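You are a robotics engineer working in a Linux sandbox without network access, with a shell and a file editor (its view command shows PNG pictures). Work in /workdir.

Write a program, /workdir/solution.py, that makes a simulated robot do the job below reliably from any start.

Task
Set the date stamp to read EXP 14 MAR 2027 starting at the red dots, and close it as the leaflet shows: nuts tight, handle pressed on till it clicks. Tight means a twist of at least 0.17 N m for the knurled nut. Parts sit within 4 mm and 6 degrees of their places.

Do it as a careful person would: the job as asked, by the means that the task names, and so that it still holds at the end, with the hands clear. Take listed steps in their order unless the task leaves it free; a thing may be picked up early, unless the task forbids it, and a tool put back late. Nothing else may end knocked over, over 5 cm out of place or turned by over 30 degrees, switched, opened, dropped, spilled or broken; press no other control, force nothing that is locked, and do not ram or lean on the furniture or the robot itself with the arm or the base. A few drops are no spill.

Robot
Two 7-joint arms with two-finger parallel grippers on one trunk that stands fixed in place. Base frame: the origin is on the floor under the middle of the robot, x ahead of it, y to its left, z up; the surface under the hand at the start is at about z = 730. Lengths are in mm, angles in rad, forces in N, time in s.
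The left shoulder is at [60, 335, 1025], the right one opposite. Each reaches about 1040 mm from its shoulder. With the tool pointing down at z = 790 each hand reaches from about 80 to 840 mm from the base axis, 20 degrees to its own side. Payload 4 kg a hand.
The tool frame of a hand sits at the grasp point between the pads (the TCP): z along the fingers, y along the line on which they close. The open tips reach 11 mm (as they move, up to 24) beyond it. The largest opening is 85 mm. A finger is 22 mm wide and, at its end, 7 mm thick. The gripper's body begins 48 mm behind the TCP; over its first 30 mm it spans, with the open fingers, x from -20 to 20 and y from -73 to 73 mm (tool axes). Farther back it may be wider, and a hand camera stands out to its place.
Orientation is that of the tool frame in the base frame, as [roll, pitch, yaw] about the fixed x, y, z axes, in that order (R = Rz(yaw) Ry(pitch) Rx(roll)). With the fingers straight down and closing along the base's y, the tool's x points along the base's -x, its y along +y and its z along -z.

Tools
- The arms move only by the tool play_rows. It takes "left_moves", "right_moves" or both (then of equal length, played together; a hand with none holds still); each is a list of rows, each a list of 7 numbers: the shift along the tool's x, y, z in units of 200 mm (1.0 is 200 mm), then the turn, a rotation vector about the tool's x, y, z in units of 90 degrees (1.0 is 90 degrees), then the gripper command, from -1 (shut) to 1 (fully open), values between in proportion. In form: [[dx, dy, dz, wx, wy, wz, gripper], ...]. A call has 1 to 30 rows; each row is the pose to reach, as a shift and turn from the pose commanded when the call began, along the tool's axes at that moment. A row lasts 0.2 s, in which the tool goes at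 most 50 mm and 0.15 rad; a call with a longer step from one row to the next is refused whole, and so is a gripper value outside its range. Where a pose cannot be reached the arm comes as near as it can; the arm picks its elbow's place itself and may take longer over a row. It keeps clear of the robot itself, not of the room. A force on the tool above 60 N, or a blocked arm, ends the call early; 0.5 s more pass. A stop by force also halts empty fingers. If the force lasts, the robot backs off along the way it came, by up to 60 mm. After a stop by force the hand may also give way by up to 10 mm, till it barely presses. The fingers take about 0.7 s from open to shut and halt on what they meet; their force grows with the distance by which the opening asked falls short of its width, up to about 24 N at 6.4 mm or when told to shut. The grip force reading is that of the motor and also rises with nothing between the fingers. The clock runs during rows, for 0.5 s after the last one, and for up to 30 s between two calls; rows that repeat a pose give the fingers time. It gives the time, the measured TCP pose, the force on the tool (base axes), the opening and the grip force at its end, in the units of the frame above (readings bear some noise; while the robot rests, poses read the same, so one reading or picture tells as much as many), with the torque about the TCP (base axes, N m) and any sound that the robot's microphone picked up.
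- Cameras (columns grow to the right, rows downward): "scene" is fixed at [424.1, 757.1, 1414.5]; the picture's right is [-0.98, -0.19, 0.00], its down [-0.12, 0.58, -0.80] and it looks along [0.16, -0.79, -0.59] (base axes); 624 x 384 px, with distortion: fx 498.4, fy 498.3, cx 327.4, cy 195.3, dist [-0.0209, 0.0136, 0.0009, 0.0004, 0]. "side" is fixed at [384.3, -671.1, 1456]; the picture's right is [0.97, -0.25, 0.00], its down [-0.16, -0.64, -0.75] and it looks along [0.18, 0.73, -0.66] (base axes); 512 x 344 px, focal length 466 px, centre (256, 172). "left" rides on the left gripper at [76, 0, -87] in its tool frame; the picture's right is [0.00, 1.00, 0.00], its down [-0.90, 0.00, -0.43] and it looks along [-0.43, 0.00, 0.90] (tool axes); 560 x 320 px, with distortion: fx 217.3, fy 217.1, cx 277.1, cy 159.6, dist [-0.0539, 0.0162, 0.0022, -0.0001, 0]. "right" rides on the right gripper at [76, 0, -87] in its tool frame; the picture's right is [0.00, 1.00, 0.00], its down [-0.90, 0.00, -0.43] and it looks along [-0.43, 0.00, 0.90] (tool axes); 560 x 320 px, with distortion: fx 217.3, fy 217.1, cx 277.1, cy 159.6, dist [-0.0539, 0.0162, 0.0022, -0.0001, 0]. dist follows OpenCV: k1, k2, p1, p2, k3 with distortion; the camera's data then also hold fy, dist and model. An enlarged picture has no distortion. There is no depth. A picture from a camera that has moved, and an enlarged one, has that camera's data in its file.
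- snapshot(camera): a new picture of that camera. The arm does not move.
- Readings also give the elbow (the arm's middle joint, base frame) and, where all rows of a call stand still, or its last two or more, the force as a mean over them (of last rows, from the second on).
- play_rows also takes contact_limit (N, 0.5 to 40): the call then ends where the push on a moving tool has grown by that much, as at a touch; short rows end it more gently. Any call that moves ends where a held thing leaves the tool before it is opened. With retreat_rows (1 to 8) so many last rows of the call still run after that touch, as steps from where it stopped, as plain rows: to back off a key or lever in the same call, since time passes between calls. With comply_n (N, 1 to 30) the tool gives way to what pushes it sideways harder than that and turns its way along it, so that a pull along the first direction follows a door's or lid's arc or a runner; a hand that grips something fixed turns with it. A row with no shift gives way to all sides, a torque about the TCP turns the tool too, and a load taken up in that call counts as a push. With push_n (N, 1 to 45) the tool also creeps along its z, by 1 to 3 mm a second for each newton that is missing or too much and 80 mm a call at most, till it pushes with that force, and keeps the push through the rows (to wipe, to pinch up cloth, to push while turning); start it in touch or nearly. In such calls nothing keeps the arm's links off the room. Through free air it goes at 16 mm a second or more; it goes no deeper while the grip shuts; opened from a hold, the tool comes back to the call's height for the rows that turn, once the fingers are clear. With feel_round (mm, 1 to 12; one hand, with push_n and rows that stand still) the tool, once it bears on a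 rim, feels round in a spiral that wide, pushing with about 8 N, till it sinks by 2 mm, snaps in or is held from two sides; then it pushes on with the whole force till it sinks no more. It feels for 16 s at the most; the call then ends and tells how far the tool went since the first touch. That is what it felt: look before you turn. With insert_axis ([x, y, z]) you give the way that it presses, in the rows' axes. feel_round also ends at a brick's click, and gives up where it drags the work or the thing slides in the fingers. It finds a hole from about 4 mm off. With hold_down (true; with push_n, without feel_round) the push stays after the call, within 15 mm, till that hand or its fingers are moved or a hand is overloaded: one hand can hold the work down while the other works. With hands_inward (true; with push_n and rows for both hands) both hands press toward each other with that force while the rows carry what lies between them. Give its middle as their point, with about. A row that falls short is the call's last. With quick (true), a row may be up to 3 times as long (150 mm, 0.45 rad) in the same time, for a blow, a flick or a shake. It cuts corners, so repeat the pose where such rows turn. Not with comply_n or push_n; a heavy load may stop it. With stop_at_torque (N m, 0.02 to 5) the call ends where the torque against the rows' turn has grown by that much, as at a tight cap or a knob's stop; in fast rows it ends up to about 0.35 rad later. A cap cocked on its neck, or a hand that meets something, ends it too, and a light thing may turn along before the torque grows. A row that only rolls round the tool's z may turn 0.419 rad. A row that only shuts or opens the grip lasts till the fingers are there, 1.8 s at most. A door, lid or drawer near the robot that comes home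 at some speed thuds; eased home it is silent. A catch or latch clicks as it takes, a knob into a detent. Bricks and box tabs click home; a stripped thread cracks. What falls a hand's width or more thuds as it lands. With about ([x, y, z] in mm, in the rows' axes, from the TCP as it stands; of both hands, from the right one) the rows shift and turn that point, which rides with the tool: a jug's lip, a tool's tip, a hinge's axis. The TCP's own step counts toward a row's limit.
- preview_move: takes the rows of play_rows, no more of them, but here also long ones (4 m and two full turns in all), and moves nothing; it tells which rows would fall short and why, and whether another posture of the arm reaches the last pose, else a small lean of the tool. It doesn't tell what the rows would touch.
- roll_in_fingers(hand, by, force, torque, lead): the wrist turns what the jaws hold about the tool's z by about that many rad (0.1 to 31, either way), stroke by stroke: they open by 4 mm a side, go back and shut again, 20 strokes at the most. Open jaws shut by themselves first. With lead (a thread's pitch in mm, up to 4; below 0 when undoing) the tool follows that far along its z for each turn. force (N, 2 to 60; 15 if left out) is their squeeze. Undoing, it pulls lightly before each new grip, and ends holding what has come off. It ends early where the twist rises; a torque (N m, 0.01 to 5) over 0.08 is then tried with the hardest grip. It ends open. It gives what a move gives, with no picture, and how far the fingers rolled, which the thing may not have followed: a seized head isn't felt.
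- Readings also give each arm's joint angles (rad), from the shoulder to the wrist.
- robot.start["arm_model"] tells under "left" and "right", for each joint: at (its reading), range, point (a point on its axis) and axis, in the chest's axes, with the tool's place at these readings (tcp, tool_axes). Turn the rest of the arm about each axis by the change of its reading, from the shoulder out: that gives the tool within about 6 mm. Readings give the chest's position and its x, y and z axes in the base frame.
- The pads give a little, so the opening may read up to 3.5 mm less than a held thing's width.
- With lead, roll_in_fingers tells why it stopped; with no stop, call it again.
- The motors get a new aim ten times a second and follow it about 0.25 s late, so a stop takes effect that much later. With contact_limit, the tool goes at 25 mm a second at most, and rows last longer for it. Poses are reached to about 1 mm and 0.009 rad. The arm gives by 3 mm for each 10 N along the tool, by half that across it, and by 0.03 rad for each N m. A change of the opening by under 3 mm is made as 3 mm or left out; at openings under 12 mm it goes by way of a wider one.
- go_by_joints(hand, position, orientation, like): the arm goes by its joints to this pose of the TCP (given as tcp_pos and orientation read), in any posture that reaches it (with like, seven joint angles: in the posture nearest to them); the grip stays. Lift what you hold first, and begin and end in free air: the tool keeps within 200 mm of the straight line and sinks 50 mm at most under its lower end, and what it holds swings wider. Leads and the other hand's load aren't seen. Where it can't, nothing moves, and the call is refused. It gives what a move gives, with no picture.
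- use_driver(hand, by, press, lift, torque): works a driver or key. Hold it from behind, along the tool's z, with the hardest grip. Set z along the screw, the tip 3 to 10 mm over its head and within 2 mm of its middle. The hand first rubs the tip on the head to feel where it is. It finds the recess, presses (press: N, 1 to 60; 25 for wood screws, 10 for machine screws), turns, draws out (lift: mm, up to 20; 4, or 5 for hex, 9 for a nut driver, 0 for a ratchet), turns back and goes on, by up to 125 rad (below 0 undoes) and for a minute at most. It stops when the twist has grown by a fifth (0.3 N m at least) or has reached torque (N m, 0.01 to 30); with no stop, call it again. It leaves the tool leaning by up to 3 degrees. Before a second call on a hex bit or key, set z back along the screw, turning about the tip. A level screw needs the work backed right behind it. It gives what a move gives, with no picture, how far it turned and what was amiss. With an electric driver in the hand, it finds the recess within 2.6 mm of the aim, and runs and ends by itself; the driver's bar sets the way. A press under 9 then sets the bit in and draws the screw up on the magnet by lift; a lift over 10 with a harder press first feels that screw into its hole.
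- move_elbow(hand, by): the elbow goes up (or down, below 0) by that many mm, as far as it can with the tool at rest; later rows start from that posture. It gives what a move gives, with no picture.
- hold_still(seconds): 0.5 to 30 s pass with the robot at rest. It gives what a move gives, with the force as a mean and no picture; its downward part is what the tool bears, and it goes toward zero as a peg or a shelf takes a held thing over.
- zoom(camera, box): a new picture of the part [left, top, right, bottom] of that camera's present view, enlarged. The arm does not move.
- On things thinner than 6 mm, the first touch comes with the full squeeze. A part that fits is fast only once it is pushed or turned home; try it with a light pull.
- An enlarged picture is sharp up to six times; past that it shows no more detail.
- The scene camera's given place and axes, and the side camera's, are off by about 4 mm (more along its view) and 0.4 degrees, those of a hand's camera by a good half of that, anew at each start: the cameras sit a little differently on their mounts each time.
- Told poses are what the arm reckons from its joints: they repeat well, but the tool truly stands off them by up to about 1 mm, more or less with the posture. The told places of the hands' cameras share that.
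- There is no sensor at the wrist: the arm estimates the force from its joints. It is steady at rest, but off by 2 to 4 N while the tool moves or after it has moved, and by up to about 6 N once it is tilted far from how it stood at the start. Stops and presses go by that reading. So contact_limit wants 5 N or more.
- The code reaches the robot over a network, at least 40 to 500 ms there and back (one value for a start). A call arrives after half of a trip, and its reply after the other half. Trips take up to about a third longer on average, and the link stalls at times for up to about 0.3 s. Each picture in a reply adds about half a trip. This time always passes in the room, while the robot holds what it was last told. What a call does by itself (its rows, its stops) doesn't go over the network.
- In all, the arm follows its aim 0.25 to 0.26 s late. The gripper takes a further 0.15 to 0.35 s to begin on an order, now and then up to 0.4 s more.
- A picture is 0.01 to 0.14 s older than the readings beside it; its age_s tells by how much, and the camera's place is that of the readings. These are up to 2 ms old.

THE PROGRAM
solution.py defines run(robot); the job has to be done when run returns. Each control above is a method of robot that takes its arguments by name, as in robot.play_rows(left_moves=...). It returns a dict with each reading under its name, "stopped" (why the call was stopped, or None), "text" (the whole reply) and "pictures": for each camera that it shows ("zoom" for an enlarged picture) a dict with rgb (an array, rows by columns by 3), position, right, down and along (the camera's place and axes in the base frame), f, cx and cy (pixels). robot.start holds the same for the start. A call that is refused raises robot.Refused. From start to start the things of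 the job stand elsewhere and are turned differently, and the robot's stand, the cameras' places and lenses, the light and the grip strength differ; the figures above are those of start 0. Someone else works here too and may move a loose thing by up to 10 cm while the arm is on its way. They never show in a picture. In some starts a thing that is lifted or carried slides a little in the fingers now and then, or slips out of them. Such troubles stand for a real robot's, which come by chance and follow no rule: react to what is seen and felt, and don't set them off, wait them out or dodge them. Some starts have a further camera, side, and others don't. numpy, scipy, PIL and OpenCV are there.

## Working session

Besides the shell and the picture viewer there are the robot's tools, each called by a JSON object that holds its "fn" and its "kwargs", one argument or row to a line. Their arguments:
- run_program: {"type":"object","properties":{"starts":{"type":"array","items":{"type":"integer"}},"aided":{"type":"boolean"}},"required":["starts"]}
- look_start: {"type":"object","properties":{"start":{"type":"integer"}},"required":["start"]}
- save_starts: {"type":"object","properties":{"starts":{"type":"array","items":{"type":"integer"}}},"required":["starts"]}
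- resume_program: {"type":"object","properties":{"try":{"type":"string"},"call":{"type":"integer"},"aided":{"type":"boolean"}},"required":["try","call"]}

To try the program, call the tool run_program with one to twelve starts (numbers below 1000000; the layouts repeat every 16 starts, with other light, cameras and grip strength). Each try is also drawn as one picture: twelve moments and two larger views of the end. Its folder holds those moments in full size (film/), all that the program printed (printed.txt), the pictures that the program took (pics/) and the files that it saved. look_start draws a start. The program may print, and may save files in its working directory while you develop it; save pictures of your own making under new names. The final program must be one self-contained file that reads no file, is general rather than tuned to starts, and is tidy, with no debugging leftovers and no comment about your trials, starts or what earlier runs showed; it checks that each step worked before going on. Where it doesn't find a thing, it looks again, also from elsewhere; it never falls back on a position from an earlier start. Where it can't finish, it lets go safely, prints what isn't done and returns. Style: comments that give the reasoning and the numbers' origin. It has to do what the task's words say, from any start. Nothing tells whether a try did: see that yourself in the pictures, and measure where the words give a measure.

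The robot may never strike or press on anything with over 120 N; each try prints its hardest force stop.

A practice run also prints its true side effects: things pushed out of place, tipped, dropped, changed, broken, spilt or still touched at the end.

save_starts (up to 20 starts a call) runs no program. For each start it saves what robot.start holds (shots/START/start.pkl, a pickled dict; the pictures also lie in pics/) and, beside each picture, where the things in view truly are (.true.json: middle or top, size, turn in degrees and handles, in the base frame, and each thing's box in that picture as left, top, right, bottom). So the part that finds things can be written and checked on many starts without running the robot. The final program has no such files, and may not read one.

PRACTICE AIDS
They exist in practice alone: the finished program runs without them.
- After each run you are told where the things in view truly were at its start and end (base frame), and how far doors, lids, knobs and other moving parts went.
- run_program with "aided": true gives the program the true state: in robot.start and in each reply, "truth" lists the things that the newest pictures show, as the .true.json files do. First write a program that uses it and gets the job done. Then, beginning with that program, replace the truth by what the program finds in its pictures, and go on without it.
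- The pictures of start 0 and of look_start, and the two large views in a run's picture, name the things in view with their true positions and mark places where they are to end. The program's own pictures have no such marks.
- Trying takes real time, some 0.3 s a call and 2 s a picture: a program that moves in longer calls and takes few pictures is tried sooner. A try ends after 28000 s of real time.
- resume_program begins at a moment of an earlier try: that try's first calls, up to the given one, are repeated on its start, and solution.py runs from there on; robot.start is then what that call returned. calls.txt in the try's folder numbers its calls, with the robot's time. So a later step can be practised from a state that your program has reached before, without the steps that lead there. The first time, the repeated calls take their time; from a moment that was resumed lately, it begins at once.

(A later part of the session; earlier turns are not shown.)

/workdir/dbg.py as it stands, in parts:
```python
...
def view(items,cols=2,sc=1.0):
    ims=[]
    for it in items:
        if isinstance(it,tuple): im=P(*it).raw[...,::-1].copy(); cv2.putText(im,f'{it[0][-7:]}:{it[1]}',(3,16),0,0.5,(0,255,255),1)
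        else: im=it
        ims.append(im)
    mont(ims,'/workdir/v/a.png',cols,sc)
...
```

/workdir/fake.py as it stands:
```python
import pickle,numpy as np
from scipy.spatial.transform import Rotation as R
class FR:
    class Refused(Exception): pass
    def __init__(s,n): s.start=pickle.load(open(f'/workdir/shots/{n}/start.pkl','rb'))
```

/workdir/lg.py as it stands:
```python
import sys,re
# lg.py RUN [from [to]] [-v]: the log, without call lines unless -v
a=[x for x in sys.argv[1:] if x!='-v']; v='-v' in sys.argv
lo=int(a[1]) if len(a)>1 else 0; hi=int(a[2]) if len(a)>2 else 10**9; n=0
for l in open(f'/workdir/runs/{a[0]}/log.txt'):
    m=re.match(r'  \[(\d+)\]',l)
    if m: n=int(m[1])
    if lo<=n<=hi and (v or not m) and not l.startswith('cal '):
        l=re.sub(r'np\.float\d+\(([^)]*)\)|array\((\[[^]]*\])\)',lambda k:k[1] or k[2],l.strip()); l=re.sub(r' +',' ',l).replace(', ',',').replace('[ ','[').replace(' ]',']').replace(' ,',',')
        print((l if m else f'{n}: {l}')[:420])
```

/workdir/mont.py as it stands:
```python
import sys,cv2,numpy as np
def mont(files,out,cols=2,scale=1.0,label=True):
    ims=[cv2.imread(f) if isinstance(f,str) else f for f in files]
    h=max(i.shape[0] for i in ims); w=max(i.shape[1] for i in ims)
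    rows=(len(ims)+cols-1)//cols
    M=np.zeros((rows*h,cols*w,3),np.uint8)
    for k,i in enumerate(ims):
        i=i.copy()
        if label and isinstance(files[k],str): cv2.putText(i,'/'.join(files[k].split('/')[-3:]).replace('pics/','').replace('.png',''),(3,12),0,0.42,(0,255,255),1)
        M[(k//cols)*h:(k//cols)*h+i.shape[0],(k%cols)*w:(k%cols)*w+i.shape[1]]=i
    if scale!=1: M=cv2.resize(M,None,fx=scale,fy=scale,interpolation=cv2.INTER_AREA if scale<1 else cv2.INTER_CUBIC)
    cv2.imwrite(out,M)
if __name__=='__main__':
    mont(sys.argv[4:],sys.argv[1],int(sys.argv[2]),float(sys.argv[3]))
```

```bash
cd /workdir && rm -rf src_040 && cp -r src src_040
```

```text
(no output)
```

{"fn": "run_program", "kwargs": {
  "starts": [104,105,106,107,108,109,110,111,112,113,114,115]
}}

```text
start 104: the program ran to its end; ended at 2081 s after 780 calls; force stops 0; side effects: none; picture: runs/040_start104/film.png
truly, at the start (base frame, mm): expiry type block middle [625.0, -116.0, 758.0], turned 45.0 degrees; figure one type block middle [503.0, 197.0, 758.0], turned 144.0 degrees; figure four type block middle [702.0, -368.0, 737.0], turned -123.0 degrees; march type block middle [792.0, 161.0, 758.0], turned 97.0 degrees; figure two type block middle [718.0, -305.0, 758.0], turned -119.0 degrees; figure zero type block middle [515.0, -165.0, 758.0], turned 154.0 degrees; figure two type block middle [498.0, 255.0, 758.0], turned -114.0 degrees; figure seven type block middle [580.0, 189.0, 758.0], turned 20.0 degrees; brass wedge middle [582.0, 69.0, 756.0], turned 156.0 degrees; clear back plate middle [790.0, -25.0, 755.0], turned -90.0 degrees; knurled nut middle [781.0, 260.0, 748.0], turned 176.0 degrees; knurled nut middle [727.0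, 180.0, 748.0], turned -132.0 degrees; stamp handle middle [757.0, -255.0, 757.0], turned -28.0 degrees; may type block middle [555.0, -190.0, 758.0], turned -95.0 degrees; figure three type block middle [645.0, -265.0, 758.0], turned -90.0 degrees; figure five type block middle [565.0, 10.0, 758.0], turned -87.0 degrees
truly, at the end (base frame, mm): expiry type block middle [695.0, 39.0, 760.0], turned -90.0 degrees; figure one type block middle [694.0, 18.0, 760.0], turned -90.0 degrees; figure four type block middle [694.0, 4.0, 760.0], turned -90.0 degrees; march type block middle [694.0, -17.0, 760.0], turned -90.0 degrees; figure two type block middle [695.0, -38.0, 760.0], turned -90.0 degrees; figure zero type block middle [694.0, -52.0, 760.0], turned -91.0 degrees; figure two type block middle [694.0, -66.0, 760.0], turned -90.0 degrees; figure seven type block middle [694.0, -80.0, 760.0], turned -90.0 degrees; brass wedge middle [694.0, -95.0, 763.0], turned -90.0 degrees; clear back plate middle [695.0, -25.0, 790.0], turned -90.0 degrees; knurled nut middle [694.0, -119.0, 793.0], turned 135.0 degrees; knurled nut middle [695.0, 69.0, 794.0], turned -152.0 degrees; stamp handle middle [695.0, -25.0, 822.0], turned 96.0 degrees
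Setback: the tipped block has moved.
Setback: the tipped block has moved.
Setback: the tipped block has moved.
The stamp is set to EXP 14 MAR 2027 and closed.

start 105: the program ran to its end; ended at 1591 s after 648 calls; force stops 0; side effects: none; picture: runs/040_start105/film.png
truly, at the start (base frame, mm): expiry type block middle [651.0, -209.0, 758.0], turned 25.0 degrees; figure one type block middle [574.0, 73.0, 758.0], turned -59.0 degrees; figure four type block middle [711.0, -189.0, 758.0], turned 6.0 degrees; march type block middle [633.0, 217.0, 758.0], turned -165.0 degrees; figure two type block middle [526.0, -201.0, 758.0], turned -42.0 degrees; figure zero type block middle [537.0, -7.0, 758.0], turned -63.0 degrees; figure two type block middle [707.0, 229.0, 758.0], turned 100.0 degrees; figure seven type block middle [585.0, 342.0, 758.0], turned 79.0 degrees; brass wedge middle [728.0, -126.0, 756.0], turned -178.0 degrees; clear back plate middle [774.0, 75.0, 755.0], turned -89.0 degrees; knurled nut middle [727.0, 361.0, 748.0], turned 153.0 degrees; knurled nut middle [718.0, 300.0, 748.0], turned -120.0 degrees; stamp handle middle [779.0, -140.0, 757.0], turned -132.0 degrees; figure five type block middle [565.0, 110.0, 758.0], turned -87.0 degrees; may type block middle [555.0, -90.0, 758.0], turned -95.0 degrees; figure three type block middle [645.0, -165.0, 758.0], turned -90.0 degrees
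truly, at the end (base frame, mm): expiry type block middle [695.0, 139.0, 760.0], turned -90.0 degrees; figure one type block middle [695.0, 118.0, 760.0], turned -90.0 degrees; figure four type block middle [694.0, 104.0, 760.0], turned -90.0 degrees; march type block middle [694.0, 83.0, 760.0], turned -90.0 degrees; figure two type block middle [695.0, 34.0, 760.0], turned -90.0 degrees; figure zero type block middle [694.0, 48.0, 760.0], turned -90.0 degrees; figure two type block middle [694.0, 62.0, 760.0], turned -90.0 degrees; figure seven type block middle [694.0, 20.0, 760.0], turned -90.0 degrees; brass wedge middle [694.0, 5.0, 763.0], turned -91.0 degrees; clear back plate middle [695.0, 76.0, 790.0], turned -90.0 degrees; knurled nut middle [694.0, -19.0, 793.0], turned 109.0 degrees; knurled nut middle [694.0, 169.0, 794.0], turned -117.0 degrees; stamp handle middle [695.0, 76.0, 822.0], turned -172.0 degrees
Setback: the plate has slid in the fingers.
Setback: the handle left the fingers.
The stamp is set to EXP 14 MAR 2027 and closed.

start 106: the program ran to its end; ended at 1524 s after 621 calls; force stops 0; side effects: none; picture: runs/040_start106/film.png
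truly, at the start (base frame, mm): expiry type block middle [607.0, -300.0, 746.0], turned 66.0 degrees; figure one type block middle [635.0, 311.0, 758.0], turned 81.0 degrees; figure four type block middle [605.0, -164.0, 758.0], turned -162.0 degrees; march type block middle [597.0, 178.0, 758.0], turned 130.0 degrees; figure two type block middle [632.0, 37.0, 758.0], turned 111.0 degrees; figure zero type block middle [503.0, -111.0, 758.0], turned -144.0 degrees; figure two type block middle [634.0, 107.0, 758.0], turned 123.0 degrees; figure seven type block middle [752.0, 147.0, 758.0], turned 104.0 degrees; brass wedge middle [565.0, -87.0, 756.0], turned -82.0 degrees; clear back plate middle [799.0, 80.0, 755.0], turned 89.0 degrees; knurled nut middle [817.0, 270.0, 748.0], turned 147.0 degrees; knurled nut middle [713.0, 219.0, 748.0], turned -17.0 degrees; stamp handle middle [739.0, -137.0, 757.0], turned -156.0 degrees; may type block middle [555.0, -140.0, 758.0], turned -95.0 degrees; figure three type block middle [645.0, -215.0, 758.0], turned -90.0 degrees; figure five type block middle [565.0, 60.0, 758.0], turned -87.0 degrees
truly, at the end (base frame, mm): expiry type block middle [694.0, 89.0, 760.0], turned -90.0 degrees; figure one type block middle [694.0, 68.0, 760.0], turned -90.0 degrees; figure four type block middle [694.0, 53.0, 760.0], turned -90.0 degrees; march type block middle [695.0, 32.0, 760.0], turned -90.0 degrees; figure two type block middle [695.0, 11.0, 760.0], turned -90.0 degrees; figure zero type block middle [695.0, -3.0, 760.0], turned -90.0 degrees; figure two type block middle [695.0, -17.0, 760.0], turned -90.0 degrees; figure seven type block middle [695.0, -31.0, 760.0], turned -90.0 degrees; brass wedge middle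 [695.0, -46.0, 763.0], turned -90.0 degrees; clear back plate middle [695.0, 25.0, 790.0], turned 90.0 degrees; knurled nut middle [695.0, -69.0, 793.0], turned 110.0 degrees; knurled nut middle [694.0, 119.0, 794.0], turned -22.0 degrees; stamp handle middle [695.0, 25.0, 822.0], turned 141.0 degrees
Setback: the 7 left the fingers.
Setback: the nut has moved.
Setback: the handle left the fingers.
The stamp is set to EXP 14 MAR 2027 and closed.

start 107: the program ran to its end; ended at 1616 s after 553 calls; force stops 0; side effects: none; picture: runs/040_start107/film.png
truly, at the start (base frame, mm): expiry type block middle [450.0, -133.0, 758.0], turned 115.0 degrees; figure one type block middle [344.0, 95.0, 758.0], turned 50.0 degrees; figure four type block middle [342.0, -126.0, 758.0], turned 77.0 degrees; march type block middle [501.0, -128.0, 758.0], turned -121.0 degrees; figure two type block middle [729.0, -133.0, 758.0], turned 39.0 degrees; figure zero type block middle [376.0, 8.0, 758.0], turned 136.0 degrees; figure two type block middle [479.0, 96.0, 758.0], turned 147.0 degrees; figure seven type block middle [597.0, -112.0, 758.0], turned 58.0 degrees; brass wedge middle [878.0, -80.0, 756.0], turned -84.0 degrees; clear back plate middle [575.0, 140.0, 755.0], turned 0.0 degrees; knurled nut middle [294.0, 131.0, 748.0], turned 105.0 degrees; knurled nut middle [417.0, 130.0, 748.0], turned -117.0 degrees; stamp handle middle [793.0, 113.0, 757.0], turned 161.0 degrees; figure five type block middle [540.0, -85.0, 758.0], turned 3.0 degrees; leaflet middle [575.0, 284.0, 875.0], turned 0.0 degrees; may type block middle [740.0, -95.0, 758.0], turned -5.0 degrees
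truly, at the end (base frame, mm): expiry type block middle [511.0, 46.0, 760.0], turned -1.0 degrees; figure one type block middle [532.0, 46.0, 760.0], turned -1.0 degrees; figure four type block middle [546.0, 46.0, 760.0], turned -1.0 degrees; march type block middle [567.0, 45.0, 760.0], turned -1.0 degrees; figure two type block middle [616.0, 45.0, 760.0], turned -1.0 degrees; figure zero type block middle [602.0, 45.0, 760.0], turned -1.0 degrees; figure two type block middle [588.0, 45.0, 760.0], turned -1.0 degrees; figure seven type block middle [630.0, 45.0, 760.0], turned -1.0 degrees; brass wedge middle [645.0, 45.0, 763.0], turned 180.0 degrees; clear back plate middle [575.0, 45.0, 790.0], turned -1.0 degrees; knurled nut middle [669.0, 44.0, 793.0], turned 100.0 degrees; knurled nut middle [481.0, 46.0, 794.0], turned -125.0 degrees; stamp handle middle [575.0, 45.0, 822.0], turned -82.0 degrees; leaflet middle [575.0, 284.0, 875.0], turned 0.0 degrees
The stamp is set to EXP 14 MAR 2027 and closed.

start 108: the program ran to its end; ended at 50 s after 22 calls; force stops 0; side effects: none; picture: runs/040_start108/film.png
truly, at the start (base frame, mm): expiry type block middle [669.0, -75.0, 758.0], turned -38.0 degrees; figure one type block middle [347.0, -9.0, 758.0], turned 160.0 degrees; figure four type block middle [465.0, 12.0, 758.0], turned -79.0 degrees; march type block middle [651.0, -124.0, 758.0], turned -137.0 degrees; figure two type block middle [884.0, 68.0, 758.0], turned -46.0 degrees; figure zero type block middle [512.0, -175.0, 758.0], turned -35.0 degrees; figure two type block middle [445.0, 88.0, 758.0], turned -31.0 degrees; figure seven type block middle [373.0, -118.0, 758.0], turned 34.0 degrees; brass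 wedge middle [834.0, -100.0, 756.0], turned 155.0 degrees; clear back plate middle [625.0, 90.0, 755.0], turned 0.0 degrees; knurled nut middle [367.0, 120.0, 748.0], turned -59.0 degrees; knurled nut middle [394.0, 47.0, 748.0], turned -175.0 degrees; stamp handle middle [853.0, 24.0, 757.0], turned 159.0 degrees; leaflet middle [625.0, 234.0, 875.0], turned 0.0 degrees; green work board middle [625.0, 70.0, 740.0], turned 0.0 degrees; figure five type block middle [590.0, -135.0, 758.0], turned 3.0 degrees
truly, at the end (base frame, mm): expiry type block middle [669.0, -75.0, 758.0], turned -38.0 degrees; figure one type block middle [347.0, -9.0, 758.0], turned 160.0 degrees; figure four type block middle [465.0, 12.0, 758.0], turned -79.0 degrees; march type block middle [651.0, -124.0, 758.0], turned -137.0 degrees; figure two type block middle [884.0, 68.0, 758.0], turned -46.0 degrees; figure zero type block middle [512.0, -175.0, 758.0], turned -35.0 degrees; figure two type block middle [445.0, 88.0, 758.0], turned -31.0 degrees; figure seven type block middle [373.0, -118.0, 758.0], turned 34.0 degrees; brass wedge middle [834.0, -100.0, 756.0], turned 155.0 degrees; clear back plate middle [625.0, 90.0, 755.0], turned 0.0 degrees; knurled nut middle [367.0, 120.0, 748.0], turned -59.0 degrees; knurled nut middle [394.0, 47.0, 748.0], turned -175.0 degrees; stamp handle middle [853.0, 24.0, 757.0], turned 159.0 degrees; stamp frame middle [625.0, -5.0, 772.0], turned 0.0 degrees; green work board middle [625.0, 70.0, 740.0], turned 0.0 degrees; figure five type block middle [590.0, -135.0, 758.0], turned 3.0 degrees
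truly, parts that move: door lever turns from 0 (shut) to 40 (open) degrees: -0 at the start, -0 to -0 on the way, -0 at the end
Stopped: a place on the board cannot be looked at. Not done: finding the parts, the block EXP, the block 1, the block 4, the block MAR, the block 2, the block 0, the block 2, the block 7, the wedge, the plate, the first nut, the second nut, tightening the nuts, the handle.

start 109: the program ran to its end; ended at 1485 s after 629 calls; force stops 0; side effects: none; picture: runs/040_start109/film.png
truly, at the start (base frame, mm): expiry type block middle [597.0, 27.0, 758.0], turned 9.0 degrees; figure one type block middle [724.0, 136.0, 758.0], turned -80.0 degrees; figure four type block middle [542.0, -133.0, 758.0], turned 76.0 degrees; march type block middle [707.0, 175.0, 758.0], turned 100.0 degrees; figure two type block middle [692.0, -259.0, 758.0], turned -99.0 degrees; figure zero type block middle [511.0, -222.0, 758.0], turned 174.0 degrees; figure two type block middle [567.0, -53.0, 758.0], turned 37.0 degrees; figure seven type block middle [632.0, -180.0, 758.0], turned -110.0 degrees; brass wedge middle [569.0, 119.0, 756.0], turned 168.0 degrees; clear back plate middle [799.0, -266.0, 755.0], turned -89.0 degrees; knurled nut middle [761.0, 177.0, 748.0], turned 133.0 degrees; knurled nut middle [788.0, 96.0, 748.0], turned 110.0 degrees; stamp handle middle [738.0, -299.0, 757.0], turned 156.0 degrees; may type block middle [555.0, -290.0, 758.0], turned -95.0 degrees; figure three type block middle [645.0, -365.0, 758.0], turned -90.0 degrees; figure five type block middle [565.0, -90.0, 758.0], turned -87.0 degrees
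truly, at the end (base frame, mm): expiry type block middle [695.0, -61.0, 760.0], turned -90.0 degrees; figure one type block middle [695.0, -82.0, 760.0], turned -90.0 degrees; figure four type block middle [695.0, -96.0, 760.0], turned -90.0 degrees; march type block middle [695.0, -117.0, 760.0], turned -90.0 degrees; figure two type block middle [695.0, -138.0, 760.0], turned -90.0 degrees; figure zero type block middle [695.0, -152.0, 760.0], turned -90.0 degrees; figure two type block middle [695.0, -166.0, 760.0], turned -91.0 degrees; figure seven type block middle [695.0, -180.0, 760.0], turned -90.0 degrees; brass wedge middle [695.0, -195.0, 763.0], turned -90.0 degrees; clear back plate middle [696.0, -124.0, 790.0], turned -90.0 degrees; knurled nut middle [695.0, -219.0, 793.0], turned 97.0 degrees; knurled nut middle [695.0, -31.0, 794.0], turned 77.0 degrees; stamp handle middle [696.0, -124.0, 822.0], turned 156.0 degrees
Setback: the 1 left the fingers.
Setback: the nut is not where it was.
The stamp is set to EXP 14 MAR 2027 and closed.

start 110: the program ran to its end; ended at 2256 s after 971 calls; force stops 0; side effects: none; picture: runs/040_start110/film.png
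truly, at the start (base frame, mm): expiry type block middle [787.0, -149.0, 758.0], turned -12.0 degrees; figure one type block middle [682.0, 273.0, 758.0], turned -5.0 degrees; figure four type block middle [499.0, 10.0, 758.0], turned 113.0 degrees; march type block middle [637.0, 39.0, 758.0], turned -27.0 degrees; figure two type block middle [562.0, 77.0, 758.0], turned -21.0 degrees; figure zero type block middle [504.0, 223.0, 758.0], turned -23.0 degrees; figure two type block middle [741.0, 158.0, 758.0], turned -122.0 degrees; figure seven type block middle [711.0, 354.0, 758.0], turned 29.0 degrees; brass wedge middle [712.0, -206.0, 756.0], turned -129.0 degrees; clear back plate middle [790.0, 75.0, 755.0], turned -90.0 degrees; knurled nut middle [727.0, 261.0, 748.0], turned -20.0 degrees; knurled nut middle [743.0, 212.0, 748.0], turned -155.0 degrees; stamp handle middle [724.0, -161.0, 757.0], turned -53.0 degrees; may type block middle [555.0, -90.0, 758.0], turned -95.0 degrees; figure three type block middle [645.0, -165.0, 758.0], turned -90.0 degrees; figure five type block middle [565.0, 110.0, 758.0], turned -87.0 degrees
truly, at the end (base frame, mm): expiry type block middle [694.0, 138.0, 760.0], turned -90.0 degrees; figure one type block middle [694.0, 116.0, 760.0], turned -90.0 degrees; figure four type block middle [694.0, 102.0, 760.0], turned -90.0 degrees; march type block middle [694.0, 81.0, 760.0], turned -90.0 degrees; figure two type block middle [694.0, 32.0, 760.0], turned -90.0 degrees; figure zero type block middle [694.0, 46.0, 760.0], turned -90.0 degrees; figure two type block middle [694.0, 60.0, 760.0], turned -90.0 degrees; figure seven type block middle [694.0, 18.0, 760.0], turned -90.0 degrees; brass wedge middle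 [694.0, 4.0, 763.0], turned -90.0 degrees; clear back plate middle [694.0, 74.0, 790.0], turned -90.0 degrees; knurled nut middle [694.0, -20.0, 793.0], turned -53.0 degrees; knurled nut middle [694.0, 168.0, 794.0], turned -172.0 degrees; stamp handle middle [694.0, 74.0, 823.0], turned 143.0 degrees; stamp frame middle [694.0, 74.0, 772.0], turned -90.0 degrees; figure five type block middle [565.0, 110.0, 758.0], turned -87.0 degrees; green work board middle [770.0, 75.0, 740.0], turned -90.0 degrees
Setback: the 4 does not go into its place.
Setback: the wedge is not where it was.
Setback: the wedge is not where it was.
Setback: the wedge left the fingers.
Setback: the plate left the fingers.
Setback: the handle does not stand on the pin.
Setback: the left arm found no clear way.
Setback: the left arm found no clear way.
Setback: the left arm found no clear way.
Setback: the left arm found no clear way.
Setback: the left arm found no clear way.
Setback: the left arm found no clear way.
Setback: the left arm found no clear way.
Setback: the left arm found no clear way.
Setback: the left arm found no clear way.
Stopped: ten tries did not do it. Not done: the handle.

start 111: the program ran to its end; ended at 1455 s after 528 calls; force stops 0; side effects: none; picture: runs/040_start111/film.png
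truly, at the start (base frame, mm): expiry type block middle [637.0, -37.0, 758.0], turned 102.0 degrees; figure one type block middle [753.0, 320.0, 758.0], turned 128.0 degrees; figure four type block middle [534.0, 194.0, 758.0], turned 54.0 degrees; march type block middle [803.0, 168.0, 758.0], turned 56.0 degrees; figure two type block middle [610.0, -179.0, 758.0], turned -6.0 degrees; figure zero type block middle [511.0, -49.0, 758.0], turned -46.0 degrees; figure two type block middle [603.0, 134.0, 758.0], turned 172.0 degrees; figure seven type block middle [589.0, 253.0, 758.0], turned -57.0 degrees; brass wedge middle [650.0, 27.0, 756.0], turned -133.0 degrees; clear back plate middle [790.0, 25.0, 755.0], turned -90.0 degrees; knurled nut middle [717.0, 176.0, 748.0], turned 86.0 degrees; knurled nut middle [745.0, 88.0, 748.0], turned -165.0 degrees; stamp handle middle [739.0, -115.0, 757.0], turned 135.0 degrees; figure five type block middle [565.0, 60.0, 758.0], turned -87.0 degrees; may type block middle [555.0, -140.0, 758.0], turned -95.0 degrees; stamp frame middle [695.0, 25.0, 772.0], turned -90.0 degrees
truly, at the end (base frame, mm): expiry type block middle [695.0, 89.0, 760.0], turned -90.0 degrees; figure one type block middle [694.0, 68.0, 760.0], turned -90.0 degrees; figure four type block middle [695.0, 53.0, 760.0], turned -90.0 degrees; march type block middle [694.0, 32.0, 760.0], turned -90.0 degrees; figure two type block middle [695.0, -17.0, 760.0], turned -90.0 degrees; figure zero type block middle [695.0, -3.0, 760.0], turned -90.0 degrees; figure two type block middle [694.0, 11.0, 760.0], turned -90.0 degrees; figure seven type block middle [695.0, -31.0, 760.0], turned -90.0 degrees; brass wedge middle [694.0, -46.0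, 763.0], turned -90.0 degrees; clear back plate middle [695.0, 25.0, 790.0], turned -90.0 degrees; knurled nut middle [694.0, -69.0, 793.0], turned 20.0 degrees; knurled nut middle [695.0, 119.0, 794.0], turned -113.0 degrees; stamp handle middle [695.0, 25.0, 822.0], turned 141.0 degrees
The stamp is set to EXP 14 MAR 2027 and closed.

start 112: the program ran to its end; ended at 1701 s after 683 calls; force stops 0; side effects: none; picture: runs/040_start112/film.png
truly, at the start (base frame, mm): expiry type block middle [659.0, -268.0, 758.0], turned -38.0 degrees; figure one type block middle [650.0, -100.0, 758.0], turned -10.0 degrees; figure four type block middle [553.0, -260.0, 758.0], turned 112.0 degrees; march type block middle [508.0, -7.0, 758.0], turned -164.0 degrees; figure two type block middle [707.0, -149.0, 758.0], turned -24.0 degrees; figure zero type block middle [497.0, 248.0, 758.0], turned 35.0 degrees; figure two type block middle [631.0, 81.0, 758.0], turned 61.0 degrees; figure seven type block middle [750.0, 313.0, 758.0], turned -7.0 degrees; brass wedge middle [665.0, 285.0, 756.0], turned 176.0 degrees; clear back plate middle [772.0, 55.0, 755.0], turned 102.0 degrees; knurled nut middle [794.0, 320.0, 748.0], turned 83.0 degrees; knurled nut middle [797.0, 214.0, 748.0], turned -61.0 degrees; stamp handle middle [757.0, -116.0, 757.0], turned 86.0 degrees; figure three type block middle [645.0, -215.0, 758.0], turned -90.0 degrees; may type block middle [555.0, -140.0, 758.0], turned -95.0 degrees; figure five type block middle [565.0, 60.0, 758.0], turned -87.0 degrees
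truly, at the end (base frame, mm): expiry type block middle [694.0, 88.0, 760.0], turned -90.0 degrees; figure one type block middle [694.0, 67.0, 760.0], turned -90.0 degrees; figure four type block middle [694.0, 53.0, 760.0], turned -90.0 degrees; march type block middle [694.0, 32.0, 760.0], turned -90.0 degrees; figure two type block middle [694.0, -17.0, 760.0], turned -90.0 degrees; figure zero type block middle [694.0, -3.0, 760.0], turned -90.0 degrees; figure two type block middle [694.0, 11.0, 760.0], turned -90.0 degrees; figure seven type block middle [694.0, -31.0, 760.0], turned -90.0 degrees; brass wedge middle [694.0, -46.0, 763.0], turned 90.0 degrees; clear back plate middle [694.0, 24.0, 790.0], turned 90.0 degrees; knurled nut middle [694.0, -69.0, 793.0], turned 14.0 degrees; knurled nut middle [694.0, 119.0, 794.0], turned -13.0 degrees; stamp handle middle [694.0, 24.0, 822.0], turned 144.0 degrees
Setback: the nut has moved.
Setback: the left arm found no clear way.
The stamp is set to EXP 14 MAR 2027 and closed.

start 113: the program ran to its end; ended at 1448 s after 517 calls; force stops 0; side effects: none; picture: runs/040_start113/film.png
truly, at the start (base frame, mm): expiry type block middle [622.0, -56.0, 758.0], turned -158.0 degrees; figure one type block middle [623.0, 222.0, 758.0], turned 58.0 degrees; figure four type block middle [782.0, 224.0, 758.0], turned -84.0 degrees; march type block middle [571.0, 200.0, 758.0], turned -47.0 degrees; figure two type block middle [742.0, -30.0, 758.0], turned -9.0 degrees; figure zero type block middle [607.0, 23.0, 758.0], turned -148.0 degrees; figure two type block middle [613.0, 74.0, 758.0], turned 50.0 degrees; figure seven type block middle [559.0, 280.0, 758.0], turned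 32.0 degrees; brass wedge middle [511.0, 125.0, 756.0], turned 118.0 degrees; clear back plate middle [790.0, 75.0, 755.0], turned -90.0 degrees; knurled nut middle [709.0, 316.0, 748.0], turned -179.0 degrees; knurled nut middle [745.0, 245.0, 748.0], turned -90.0 degrees; stamp handle middle [703.0, -163.0, 757.0], turned -149.0 degrees; figure five type block middle [565.0, 110.0, 758.0], turned -87.0 degrees; may type block middle [555.0, -90.0, 758.0], turned -95.0 degrees; stamp frame middle [695.0, 75.0, 772.0], turned -90.0 degrees
truly, at the end (base frame, mm): expiry type block middle [695.0, 140.0, 760.0], turned -90.0 degrees; figure one type block middle [695.0, 119.0, 760.0], turned -90.0 degrees; figure four type block middle [695.0, 105.0, 760.0], turned -90.0 degrees; march type block middle [695.0, 84.0, 760.0], turned -90.0 degrees; figure two type block middle [694.0, 34.0, 760.0], turned -90.0 degrees; figure zero type block middle [695.0, 48.0, 760.0], turned -90.0 degrees; figure two type block middle [694.0, 63.0, 760.0], turned -90.0 degrees; figure seven type block middle [694.0, 20.0, 760.0], turned -90.0 degrees; brass wedge middle [695.0, 5.0, 763.0], turned -90.0 degrees; clear back plate middle [695.0, 76.0, 790.0], turned -90.0 degrees; knurled nut middle [695.0, -18.0, 793.0], turned 125.0 degrees; knurled nut middle [695.0, 170.0, 794.0], turned -91.0 degrees; stamp handle middle [695.0, 76.0, 822.0], turned -3.0 degrees
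The stamp is set to EXP 14 MAR 2027 and closed.

start 114: the program ran to its end; ended at 1577 s after 604 calls; force stops 0; side effects: none; picture: runs/040_start114/film.png
truly, at the start (base frame, mm): expiry type block middle [513.0, -263.0, 758.0], turned -21.0 degrees; figure one type block middle [625.0, 120.0, 758.0], turned -44.0 degrees; figure four type block middle [607.0, -106.0, 758.0], turned 66.0 degrees; march type block middle [507.0, 66.0, 758.0], turned 164.0 degrees; figure two type block middle [629.0, 78.0, 758.0], turned -68.0 degrees; figure zero type block middle [508.0, -100.0, 758.0], turned -172.0 degrees; figure two type block middle [720.0, 337.0, 745.0], turned -90.0 degrees; figure seven type block middle [794.0, 208.0, 758.0], turned 53.0 degrees; brass wedge middle [496.0, -219.0, 756.0], turned -155.0 degrees; clear back plate middle [749.0, 11.0, 755.0], turned -86.0 degrees; knurled nut middle [807.0, 272.0, 748.0], turned 15.0 degrees; knurled nut middle [716.0, 197.0, 748.0], turned -115.0 degrees; stamp handle middle [714.0, -143.0, 757.0], turned 77.0 degrees; may type block middle [555.0, -140.0, 758.0], turned -95.0 degrees; figure three type block middle [645.0, -215.0, 758.0], turned -90.0 degrees; figure five type block middle [565.0, 60.0, 758.0], turned -87.0 degrees
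truly, at the end (base frame, mm): expiry type block middle [695.0, 89.0, 760.0], turned -90.0 degrees; figure one type block middle [695.0, 68.0, 760.0], turned -90.0 degrees; figure four type block middle [695.0, 54.0, 760.0], turned -90.0 degrees; march type block middle [695.0, 33.0, 760.0], turned -90.0 degrees; figure two type block middle [695.0, 12.0, 760.0], turned -91.0 degrees; figure zero type block middle [696.0, -2.0, 760.0], turned -91.0 degrees; figure two type block middle [695.0, -16.0, 760.0], turned -91.0 degrees; figure seven type block middle [695.0, -30.0, 760.0], turned -92.0 degrees; brass wedge middle [695.0, -45.0, 763.0], turned -90.0 degrees; clear back plate middle [696.0, 25.0, 790.0], turned -90.0 degrees; knurled nut middle [695.0, -69.0, 793.0], turned -77.0 degrees; knurled nut middle [696.0, 119.0, 794.0], turned -5.0 degrees; stamp handle middle [696.0, 25.0, 822.0], turned -86.0 degrees
Setback: the 2 is not where it was.
The stamp is set to EXP 14 MAR 2027 and closed.

start 115: the program ran to its end; ended at 1354 s after 509 calls; force stops 0; side effects: none; picture: runs/040_start115/film.png
truly, at the start (base frame, mm): expiry type block middle [729.0, 51.0, 758.0], turned 104.0 degrees; figure one type block middle [282.0, -59.0, 758.0], turned 49.0 degrees; figure four type block middle [437.0, -98.0, 758.0], turned -46.0 degrees; march type block middle [327.0, -146.0, 758.0], turned -154.0 degrees; figure two type block middle [696.0, -10.0, 758.0], turned -46.0 degrees; figure zero type block middle [633.0, -17.0, 758.0], turned 145.0 degrees; figure two type block middle [437.0, 32.0, 758.0], turned 137.0 degrees; figure seven type block middle [608.0, -140.0, 758.0], turned -121.0 degrees; brass wedge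 middle [640.0, -82.0, 756.0], turned -54.0 degrees; clear back plate middle [598.0, 123.0, 755.0], turned 171.0 degrees; knurled nut middle [327.0, 168.0, 748.0], turned 86.0 degrees; knurled nut middle [397.0, 56.0, 748.0], turned 75.0 degrees; stamp handle middle [755.0, 144.0, 757.0], turned 87.0 degrees; leaflet middle [575.0, 284.0, 875.0], turned 0.0 degrees; figure five type block middle [540.0, -85.0, 758.0], turned 3.0 degrees; green work board middle [575.0, 120.0, 740.0], turned 0.0 degrees
truly, at the end (base frame, mm): expiry type block middle [511.0, 45.0, 760.0], turned 0.0 degrees; figure one type block middle [532.0, 45.0, 760.0], turned 0.0 degrees; figure four type block middle [546.0, 45.0, 760.0], turned 0.0 degrees; march type block middle [567.0, 45.0, 760.0], turned 0.0 degrees; figure two type block middle [588.0, 45.0, 760.0], turned 0.0 degrees; figure zero type block middle [602.0, 45.0, 760.0], turned 0.0 degrees; figure two type block middle [616.0, 45.0, 760.0], turned 0.0 degrees; figure seven type block middle [630.0, 45.0, 760.0], turned 0.0 degrees; brass wedge middle [646.0, 46.0, 763.0], turned -180.0 degrees; clear back plate middle [575.0, 46.0, 790.0], turned 180.0 degrees; knurled nut middle [669.0, 46.0, 793.0], turned 39.0 degrees; knurled nut middle [481.0, 45.0, 794.0], turned 65.0 degrees; stamp handle middle [575.0, 46.0, 822.0], turned -148.0 degrees; leaflet middle [575.0, 284.0, 875.0], turned 0.0 degrees
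The stamp is set to EXP 14 MAR 2027 and closed.
```

```bash
cd /workdir && python3 lg.py 040_start108 -v | cut -c1-230
```

```text
[1] 1.5 play_rows left p[546.9,277.7,1150.4] F[0.9,0.3,-1.3] T[-0.01,0.0,-0.25] w85.3 g0.0
[2] 2.6 play_rows right p[437.8,-143.0,1150.3] F[2.6,0.2,0.8] T[-0.06,0.39,0.26] w85.3 g0.1
[3] 11.3 go_by_joints left p[370.1,400.4,1170.0] F[1.9,-1.4,0.4] T[0.38,0.12,-0.08] w85.3 g0.0
[4] 19.3 go_by_joints right p[369.7,-399.9,1170.4] F[2.0,0.6,2.6] T[0.03,0.21,0.02] w85.3 g0.1
[5] 22.3 go_by_joints left p[543.3,55.7,1102.7] F[0.8,0.1,-0.7] T[0.01,0.09,-0.11] w85.3 g0.1
[6] picture left f319.6
[7] 29.5 go_by_joints left p[662.0,66.8,833.8] F[0.3,1.2,0.8] T[-0.03,-0.08,-0.1] w85.3 g0.0
[8] picture left f336.2
[9] picture left f681.2
[10] picture left f654.0
[11] 35.5 go_by_joints left p[595.2,40.7,947.6] F[2.5,-0.4,-0.6] T[0.09,0.28,-0.09] w85.3 g0.1
[12] picture left f503.6
[13] picture left f1046.7
[14] picture left f955.0
[15] 42.2 go_by_joints left p[570.6,-2.7,827.3] F[0.8,0.6,0.7] T[0.09,0.17,-0.1] w85.3 g0.0
[16] picture left f280.5
[17] picture left f637.2
[18] picture left f505.3
[19] 48.4 go_by_joints left p[529.0,-3.2,819.2] F[3.0,1.4,0.1] T[-0.02,0.47,-0.29] w85.3 g0.0
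[20] picture left f338.0
[21] picture left f583.9
[22] picture left f765.5
22: frame left [624.14 -3.61 761.17] 0.19 0.9170143718127028 [0.18 -1.37 2.79 2.82 -1.7 -0.19]
```

```bash
cd /workdir && python3 lg.py 040_start110 | awk '/done 13/,0' | cut -c1-220 | head -70
```

```text
794: == done 13 at call 794
796: stock MAY[557,-91,760]/0:0.99 handle[596,-8,759]/84:0.86
796: pick handle right [595.5 -7.5 759.4] [597.1 -35.5 776.1] [93. 29.] 52.0 [-13.7 0. 29.6] 1.12
800: seen ([-1.04,1.36,0.],0.43,0.87)
803: seen ([0.39,-1.87,0.],0.14,0.83)
806: lift [0. 0. 50.] [0. 0. 0.]
807: put [594.9 194. 778.2] [151. 55.]
811: held ([3.81,1.23,0.],[0.,0.,0.],0.79)
816: stock handle[593,194,778]/0:0.80
816: pick handle left [593.4 194.4 778.2] [590. 205.9 769.6] [-74. 55.] 52.0 [12. 0. -8.6] 0.89
820: seen ([1.17,-0.78,0.],-1.96,0.68)
823: seen ([0.18,0.3,0.],-5.23,0.69)
826: lift [0. 0. 50.] [0. 0. 0.]
832: held ([-0.54,-0.1,-0.],[0.,0.,0.],0.63)
833: local [-0.32 0.36 0.] 0.5
837: seat [-0.26 -0.62 4.99] [0. 0. 0.]
838: follow 5.1
844: over left (0,0,95.5) 0
845: local [0.54 -1.29 0.] 0.94
847: MISSED the handle does not stand on the pin
856: stock 5[567,109,760]/0:0.98 handle[790,76,759]/84:0.83
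858: stock handle[790,76,759]/84:0.86
858: pick handle left [790.1 75.6 759.4] [762.2 73.3 776.1] [5. 29.] 52.0 [-13.7 0. 29.6] 1.12
861: seen ([0.98,0.31,0.],-0.43,0.87)
864: seen ([-1.32,0.31,0.],1.18,0.85)
866: lift [0. 0. 50.] [0. 0. 0.]
867: put [596.6 -6. 778.2] [-119. 55.]
872: held ([0.6,0.73,-0.],[0.,0.,0.],0.78)
877: stock MAY[557,-90,760]/0:0.99 handle[598,-6,778]/0:0.81
877: pick handle left [597.9 -6.4 778.2] [586.2 -4. 769.6] [-12. 55.] 52.0 [12. 0. -8.6] 0.89
880: seen ([2.23,0.07,0.],-6.28,0.68)
883: seen ([-2.22,0.53,0.],2.55,0.74)
886: lift [0. 0. 50.] [0. 0. 0.]
889: held ([0.58,1.2,-0.],[0.,0.,0.],0.39)
890: local [0.83 0.03 0.] 0.8
893: seat [0.58 0.64 23.1] [0. 0. 0.]
896: seat [0.09 0.81 23.] [-0.6 1. 0.]
900: seat [0.47 0.48 23.2] [0.6 -1. 0.]
904: seat [0.38 0.65 22.9] [-1.2 0. 0.]
908: seat [0.87 0.38 23.2] [-0.6 -1. 0.]
912: seat [0.59 1.1 22.5] [0.6 1. 0.]
916: seat [0.48 0.73 22.5] [1.2 0. 0.]
920: seat [0.19 0.82 22.6] [-1.8 1. 0.]
924: seat [0.27 0.9 22.7] [-1.8 -1. -0.]
928: seat [0.3 1.07 22.] [0. 2.1 0.]
932: seat [0.36 0.82 22.8] [-0. -2.1 0.]
936: seat [0.79 0.49 21.9] [1.8 1. 0.]
940: seat [0.07 -0.03 22.3] [1.8 -1. 0.]
944: seat [0.5 0.87 21.7] [-1.2 2.1 0.]
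948: seat [0.05 -0.29 22.3] [1.2 -2.1 0.]
952: seat [1.08 0.26 21.8] [-2.4 0. 0.]
956: seat [0.56 0.83 22.] [-1.2 -2.1 0.]
960: seat [0.59 -0.05 12.4] [1.2 2.1 0.]
961: follow 12.0
964: seat [-0.82 0.93 10.5] [2.4 0. 0.]
965: follow 9.8
966: follow 8.6
967: follow 8.3
969: MISSED the left arm found no clear way
969: MISSED the left arm found no clear way
969: MISSED the left arm found no clear way
969: MISSED the left arm found no clear way
969: MISSED the left arm found no clear way
969: MISSED the left arm found no clear way
969: MISSED the left arm found no clear way
969: MISSED the left arm found no clear way
969: MISSED the left arm found no clear way
```

```bash
cd /workdir && python3 lg.py 040_start110 831 848 -v | cut -c1-260; python3 lg.py 040_start110 958 975 -v | cut -c1-230 | head -22; python3 -c "
from dbg import *
view([('040_start110',k) for k in (832,833,845,889,890)]+[cv2.resize(cv2.imread(sorted(glob.glob('runs/040_start110/film/*'))[-1]),(560,320))],2,0.9)
"; ls runs/040_start110/film
```

```text
[831] 2059.8 go_by_joints left p[684.5,77.7,864.2] F[0.7,-0.5,-0.2] T[-0.01,0.06,-0.02] w22.0 g33.8
[832] picture left f482.6
832: held ([-0.54,-0.1,-0.],[0.,0.,0.],0.63)
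[833] picture left f358.6
833: local [-0.32 0.36 0.] 0.5
[834] 2062.1 play_rows left {'contact_limit': 8.0} p[683.7,78.7,844.0] F[0.2,3.2,-1.2] T[-0.33,-0.16,-0.35] w22.0 g33.5
[835] 2063.0 play_rows left {'contact_limit': 8.0} p[684.0,77.4,838.5] F[0.5,-0.3,-0.3] T[-0.03,0.04,0.04] w22.0 g33.3
[836] 2064.0 play_rows left {'contact_limit': 8.0} p[683.8,78.4,832.4] F[-0.8,1.0,0.0] T[-0.13,-0.08,-0.05] w22.0 g33.6
[837] 2066.3 play_rows left {'contact_limit': 8.0} p[683.5,78.4,819.1] F[-1.5,4.4,-0.5] T[-0.32,-0.05,-0.35] w22.0 g33.9 stopped in row 7 (left hand): the force on the tool changed by as much as was asked; the commanded pose now lies on the row's line,as far a
837: seat [-0.26 -0.62 4.99] [0. 0. 0.]
[838] 2067.8 play_rows left {'contact_limit': 8.0} p[683.1,78.4,819.2] F[-3.1,2.7,-1.9] T[-0.33,-0.39,-0.2] w22.0 g33.9 stopped in row 3 (left hand): the force on the tool changed by as much as was asked; the commanded pose now lies on the row's line,as far al
838: follow 5.1
[839] 2069.2 play_rows left p[684.8,77.9,818.2] F[-0.7,2.5,0.1] T[-0.26,-0.09,-0.23] w43.5 g0.1
[840] 2070.6 play_rows left p[668.3,82.8,860.3] F[2.2,0.0,-1.5] T[-0.1,-0.04,-0.12] w43.5 g0.0
[841] 2073.4 go_by_joints left p[668.7,82.7,1010.2] F[0.7,-1.1,-1.5] T[-0.01,-0.12,-0.05] w44.0 g0.0
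[842] 2081.2 go_by_joints left p[640.5,97.8,1056.3] F[-2.5,0.9,-0.1] T[-0.09,-0.26,-0.03] w43.5 g0.1
[843] 2082.7 go_by_joints left p[695.6,74.9,906.1] F[-1.5,2.0,1.0] T[-0.32,-0.12,-0.03] w43.5 g0.0
[844] 2084.6 play_rows left p[696.1,74.8,906.3] F[-1.8,2.0,-0.9] T[-0.31,-0.19,-0.08] w0.0 g27.8
844: over left (0,0,95.5) 0
[845] picture left f365.4
845: local [0.54 -1.29 0.] 0.94
[846] 2086.2 play_rows left {'contact_limit': 8.0} p[695.9,73.9,895.2] F[-2.5,1.3,-1.1] T[-0.16,-0.3,-0.05] w0.0 g27.2
[847] 2089.5 play_rows left {'contact_limit': 8.0} p[696.5,73.6,870.5] F[-0.2,1.3,0.6] T[-0.16,0.01,-0.15] w0.0 g27.2
847: MISSED the handle does not stand on the pin
[848] 2091.0 play_rows left p[696.6,73.5,906.2] F[-0.8,2.1,-0.9] T[-0.29,-0.04,-0.07] w0.0 g27.3
[958] 2240.1 play_rows left {'contact_limit': 8.0} p[688.1,78.9,839.9] F[0.7,0.8,-2.2] T[-0.14,-0.23,-0.19] w22.8 g33.5
[959] 2241.2 play_rows left {'contact_limit': 8.0} p[687.9,77.1,832.2] F[3.0,-0.1,-0.4] T[-0.02,0.06,-0.12] w22.8 g33.7
[960] 2243.1 play_rows left {'contact_limit': 8.0} p[687.6,77.3,827.1] F[0.9,0.3,1.3] T[-0.08,0.15,-0.09] w22.8 g33.7 stopped in row 6 (left hand): the force on the tool changed by as much as was asked; the commanded pose now lies
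960: seat [0.59 -0.05 12.4] [1.2 2.1 0.]
[961] 2244.6 play_rows left {'contact_limit': 8.0} p[687.6,77.2,826.7] F[-0.4,-0.4,-0.2] T[-0.08,-0.08,0.01] w22.8 g34.3 stopped in row 4 (left hand): the force on the tool changed by as much as was asked; the commanded pose now l
961: follow 12.0
[962] 2245.5 play_rows left p[687.9,77.2,833.2] F[0.8,0.9,-1.4] T[-0.13,0.0,-0.2] w22.8 g33.3
[963] 2246.4 play_rows left {'contact_limit': 8.0} p[687.0,77.5,829.0] F[2.4,2.2,0.0] T[-0.17,-0.18,-0.21] w22.8 g34.1
[964] 2248.1 play_rows left {'contact_limit': 8.0} p[686.5,77.5,825.2] F[3.8,1.4,-0.7] T[-0.14,-0.06,-0.13] w22.8 g33.8 stopped in row 5 (left hand): the force on the tool changed by as much as was asked; the commanded pose now li
964: seat [-0.82 0.93 10.5] [2.4 0. 0.]
[965] 2249.6 play_rows left {'contact_limit': 8.0} p[686.4,77.5,824.5] F[3.9,2.2,-0.2] T[-0.19,-0.02,-0.2] w22.8 g34.1 stopped in row 4 (left hand): the force on the tool changed by as much as was asked; the commanded pose now lie
965: follow 9.8
[966] 2251.2 play_rows left {'contact_limit': 8.0} p[686.1,77.6,823.3] F[2.8,3.0,-1.5] T[-0.23,-0.3,-0.24] w22.5 g33.8 stopped in row 4 (left hand): the force on the tool changed by as much as was asked; the commanded pose now lie
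966: follow 8.6
[967] 2252.7 play_rows left {'contact_limit': 8.0} p[686.0,77.5,823.0] F[3.7,1.2,-0.7] T[-0.07,-0.19,-0.06] w22.5 g33.5 stopped in row 4 (left hand): the force on the tool changed by as much as was asked; the commanded pose now li
967: follow 8.3
[968] 2254.2 play_rows left p[684.8,76.8,823.1] F[3.4,1.5,-0.5] T[-0.16,0.24,-0.34] w44.5 g0.1
[969] 2255.5 play_rows left p[669.4,81.7,864.9] F[1.1,0.8,-0.6] T[-0.15,-0.01,-0.25] w44.5 g0.0
969: MISSED the left arm found no clear way
969: MISSED the left arm found no clear way
969: MISSED the left arm found no clear way
969: MISSED the left arm found no clear way
00_0s.png
01_60s.png
02_100s.png
03_188s.png
04_326s.png
05_509s.png
06_700s.png
07_970s.png
08_1200s.png
09_1526s.png
10_1856s.png
11_2256s.png
```

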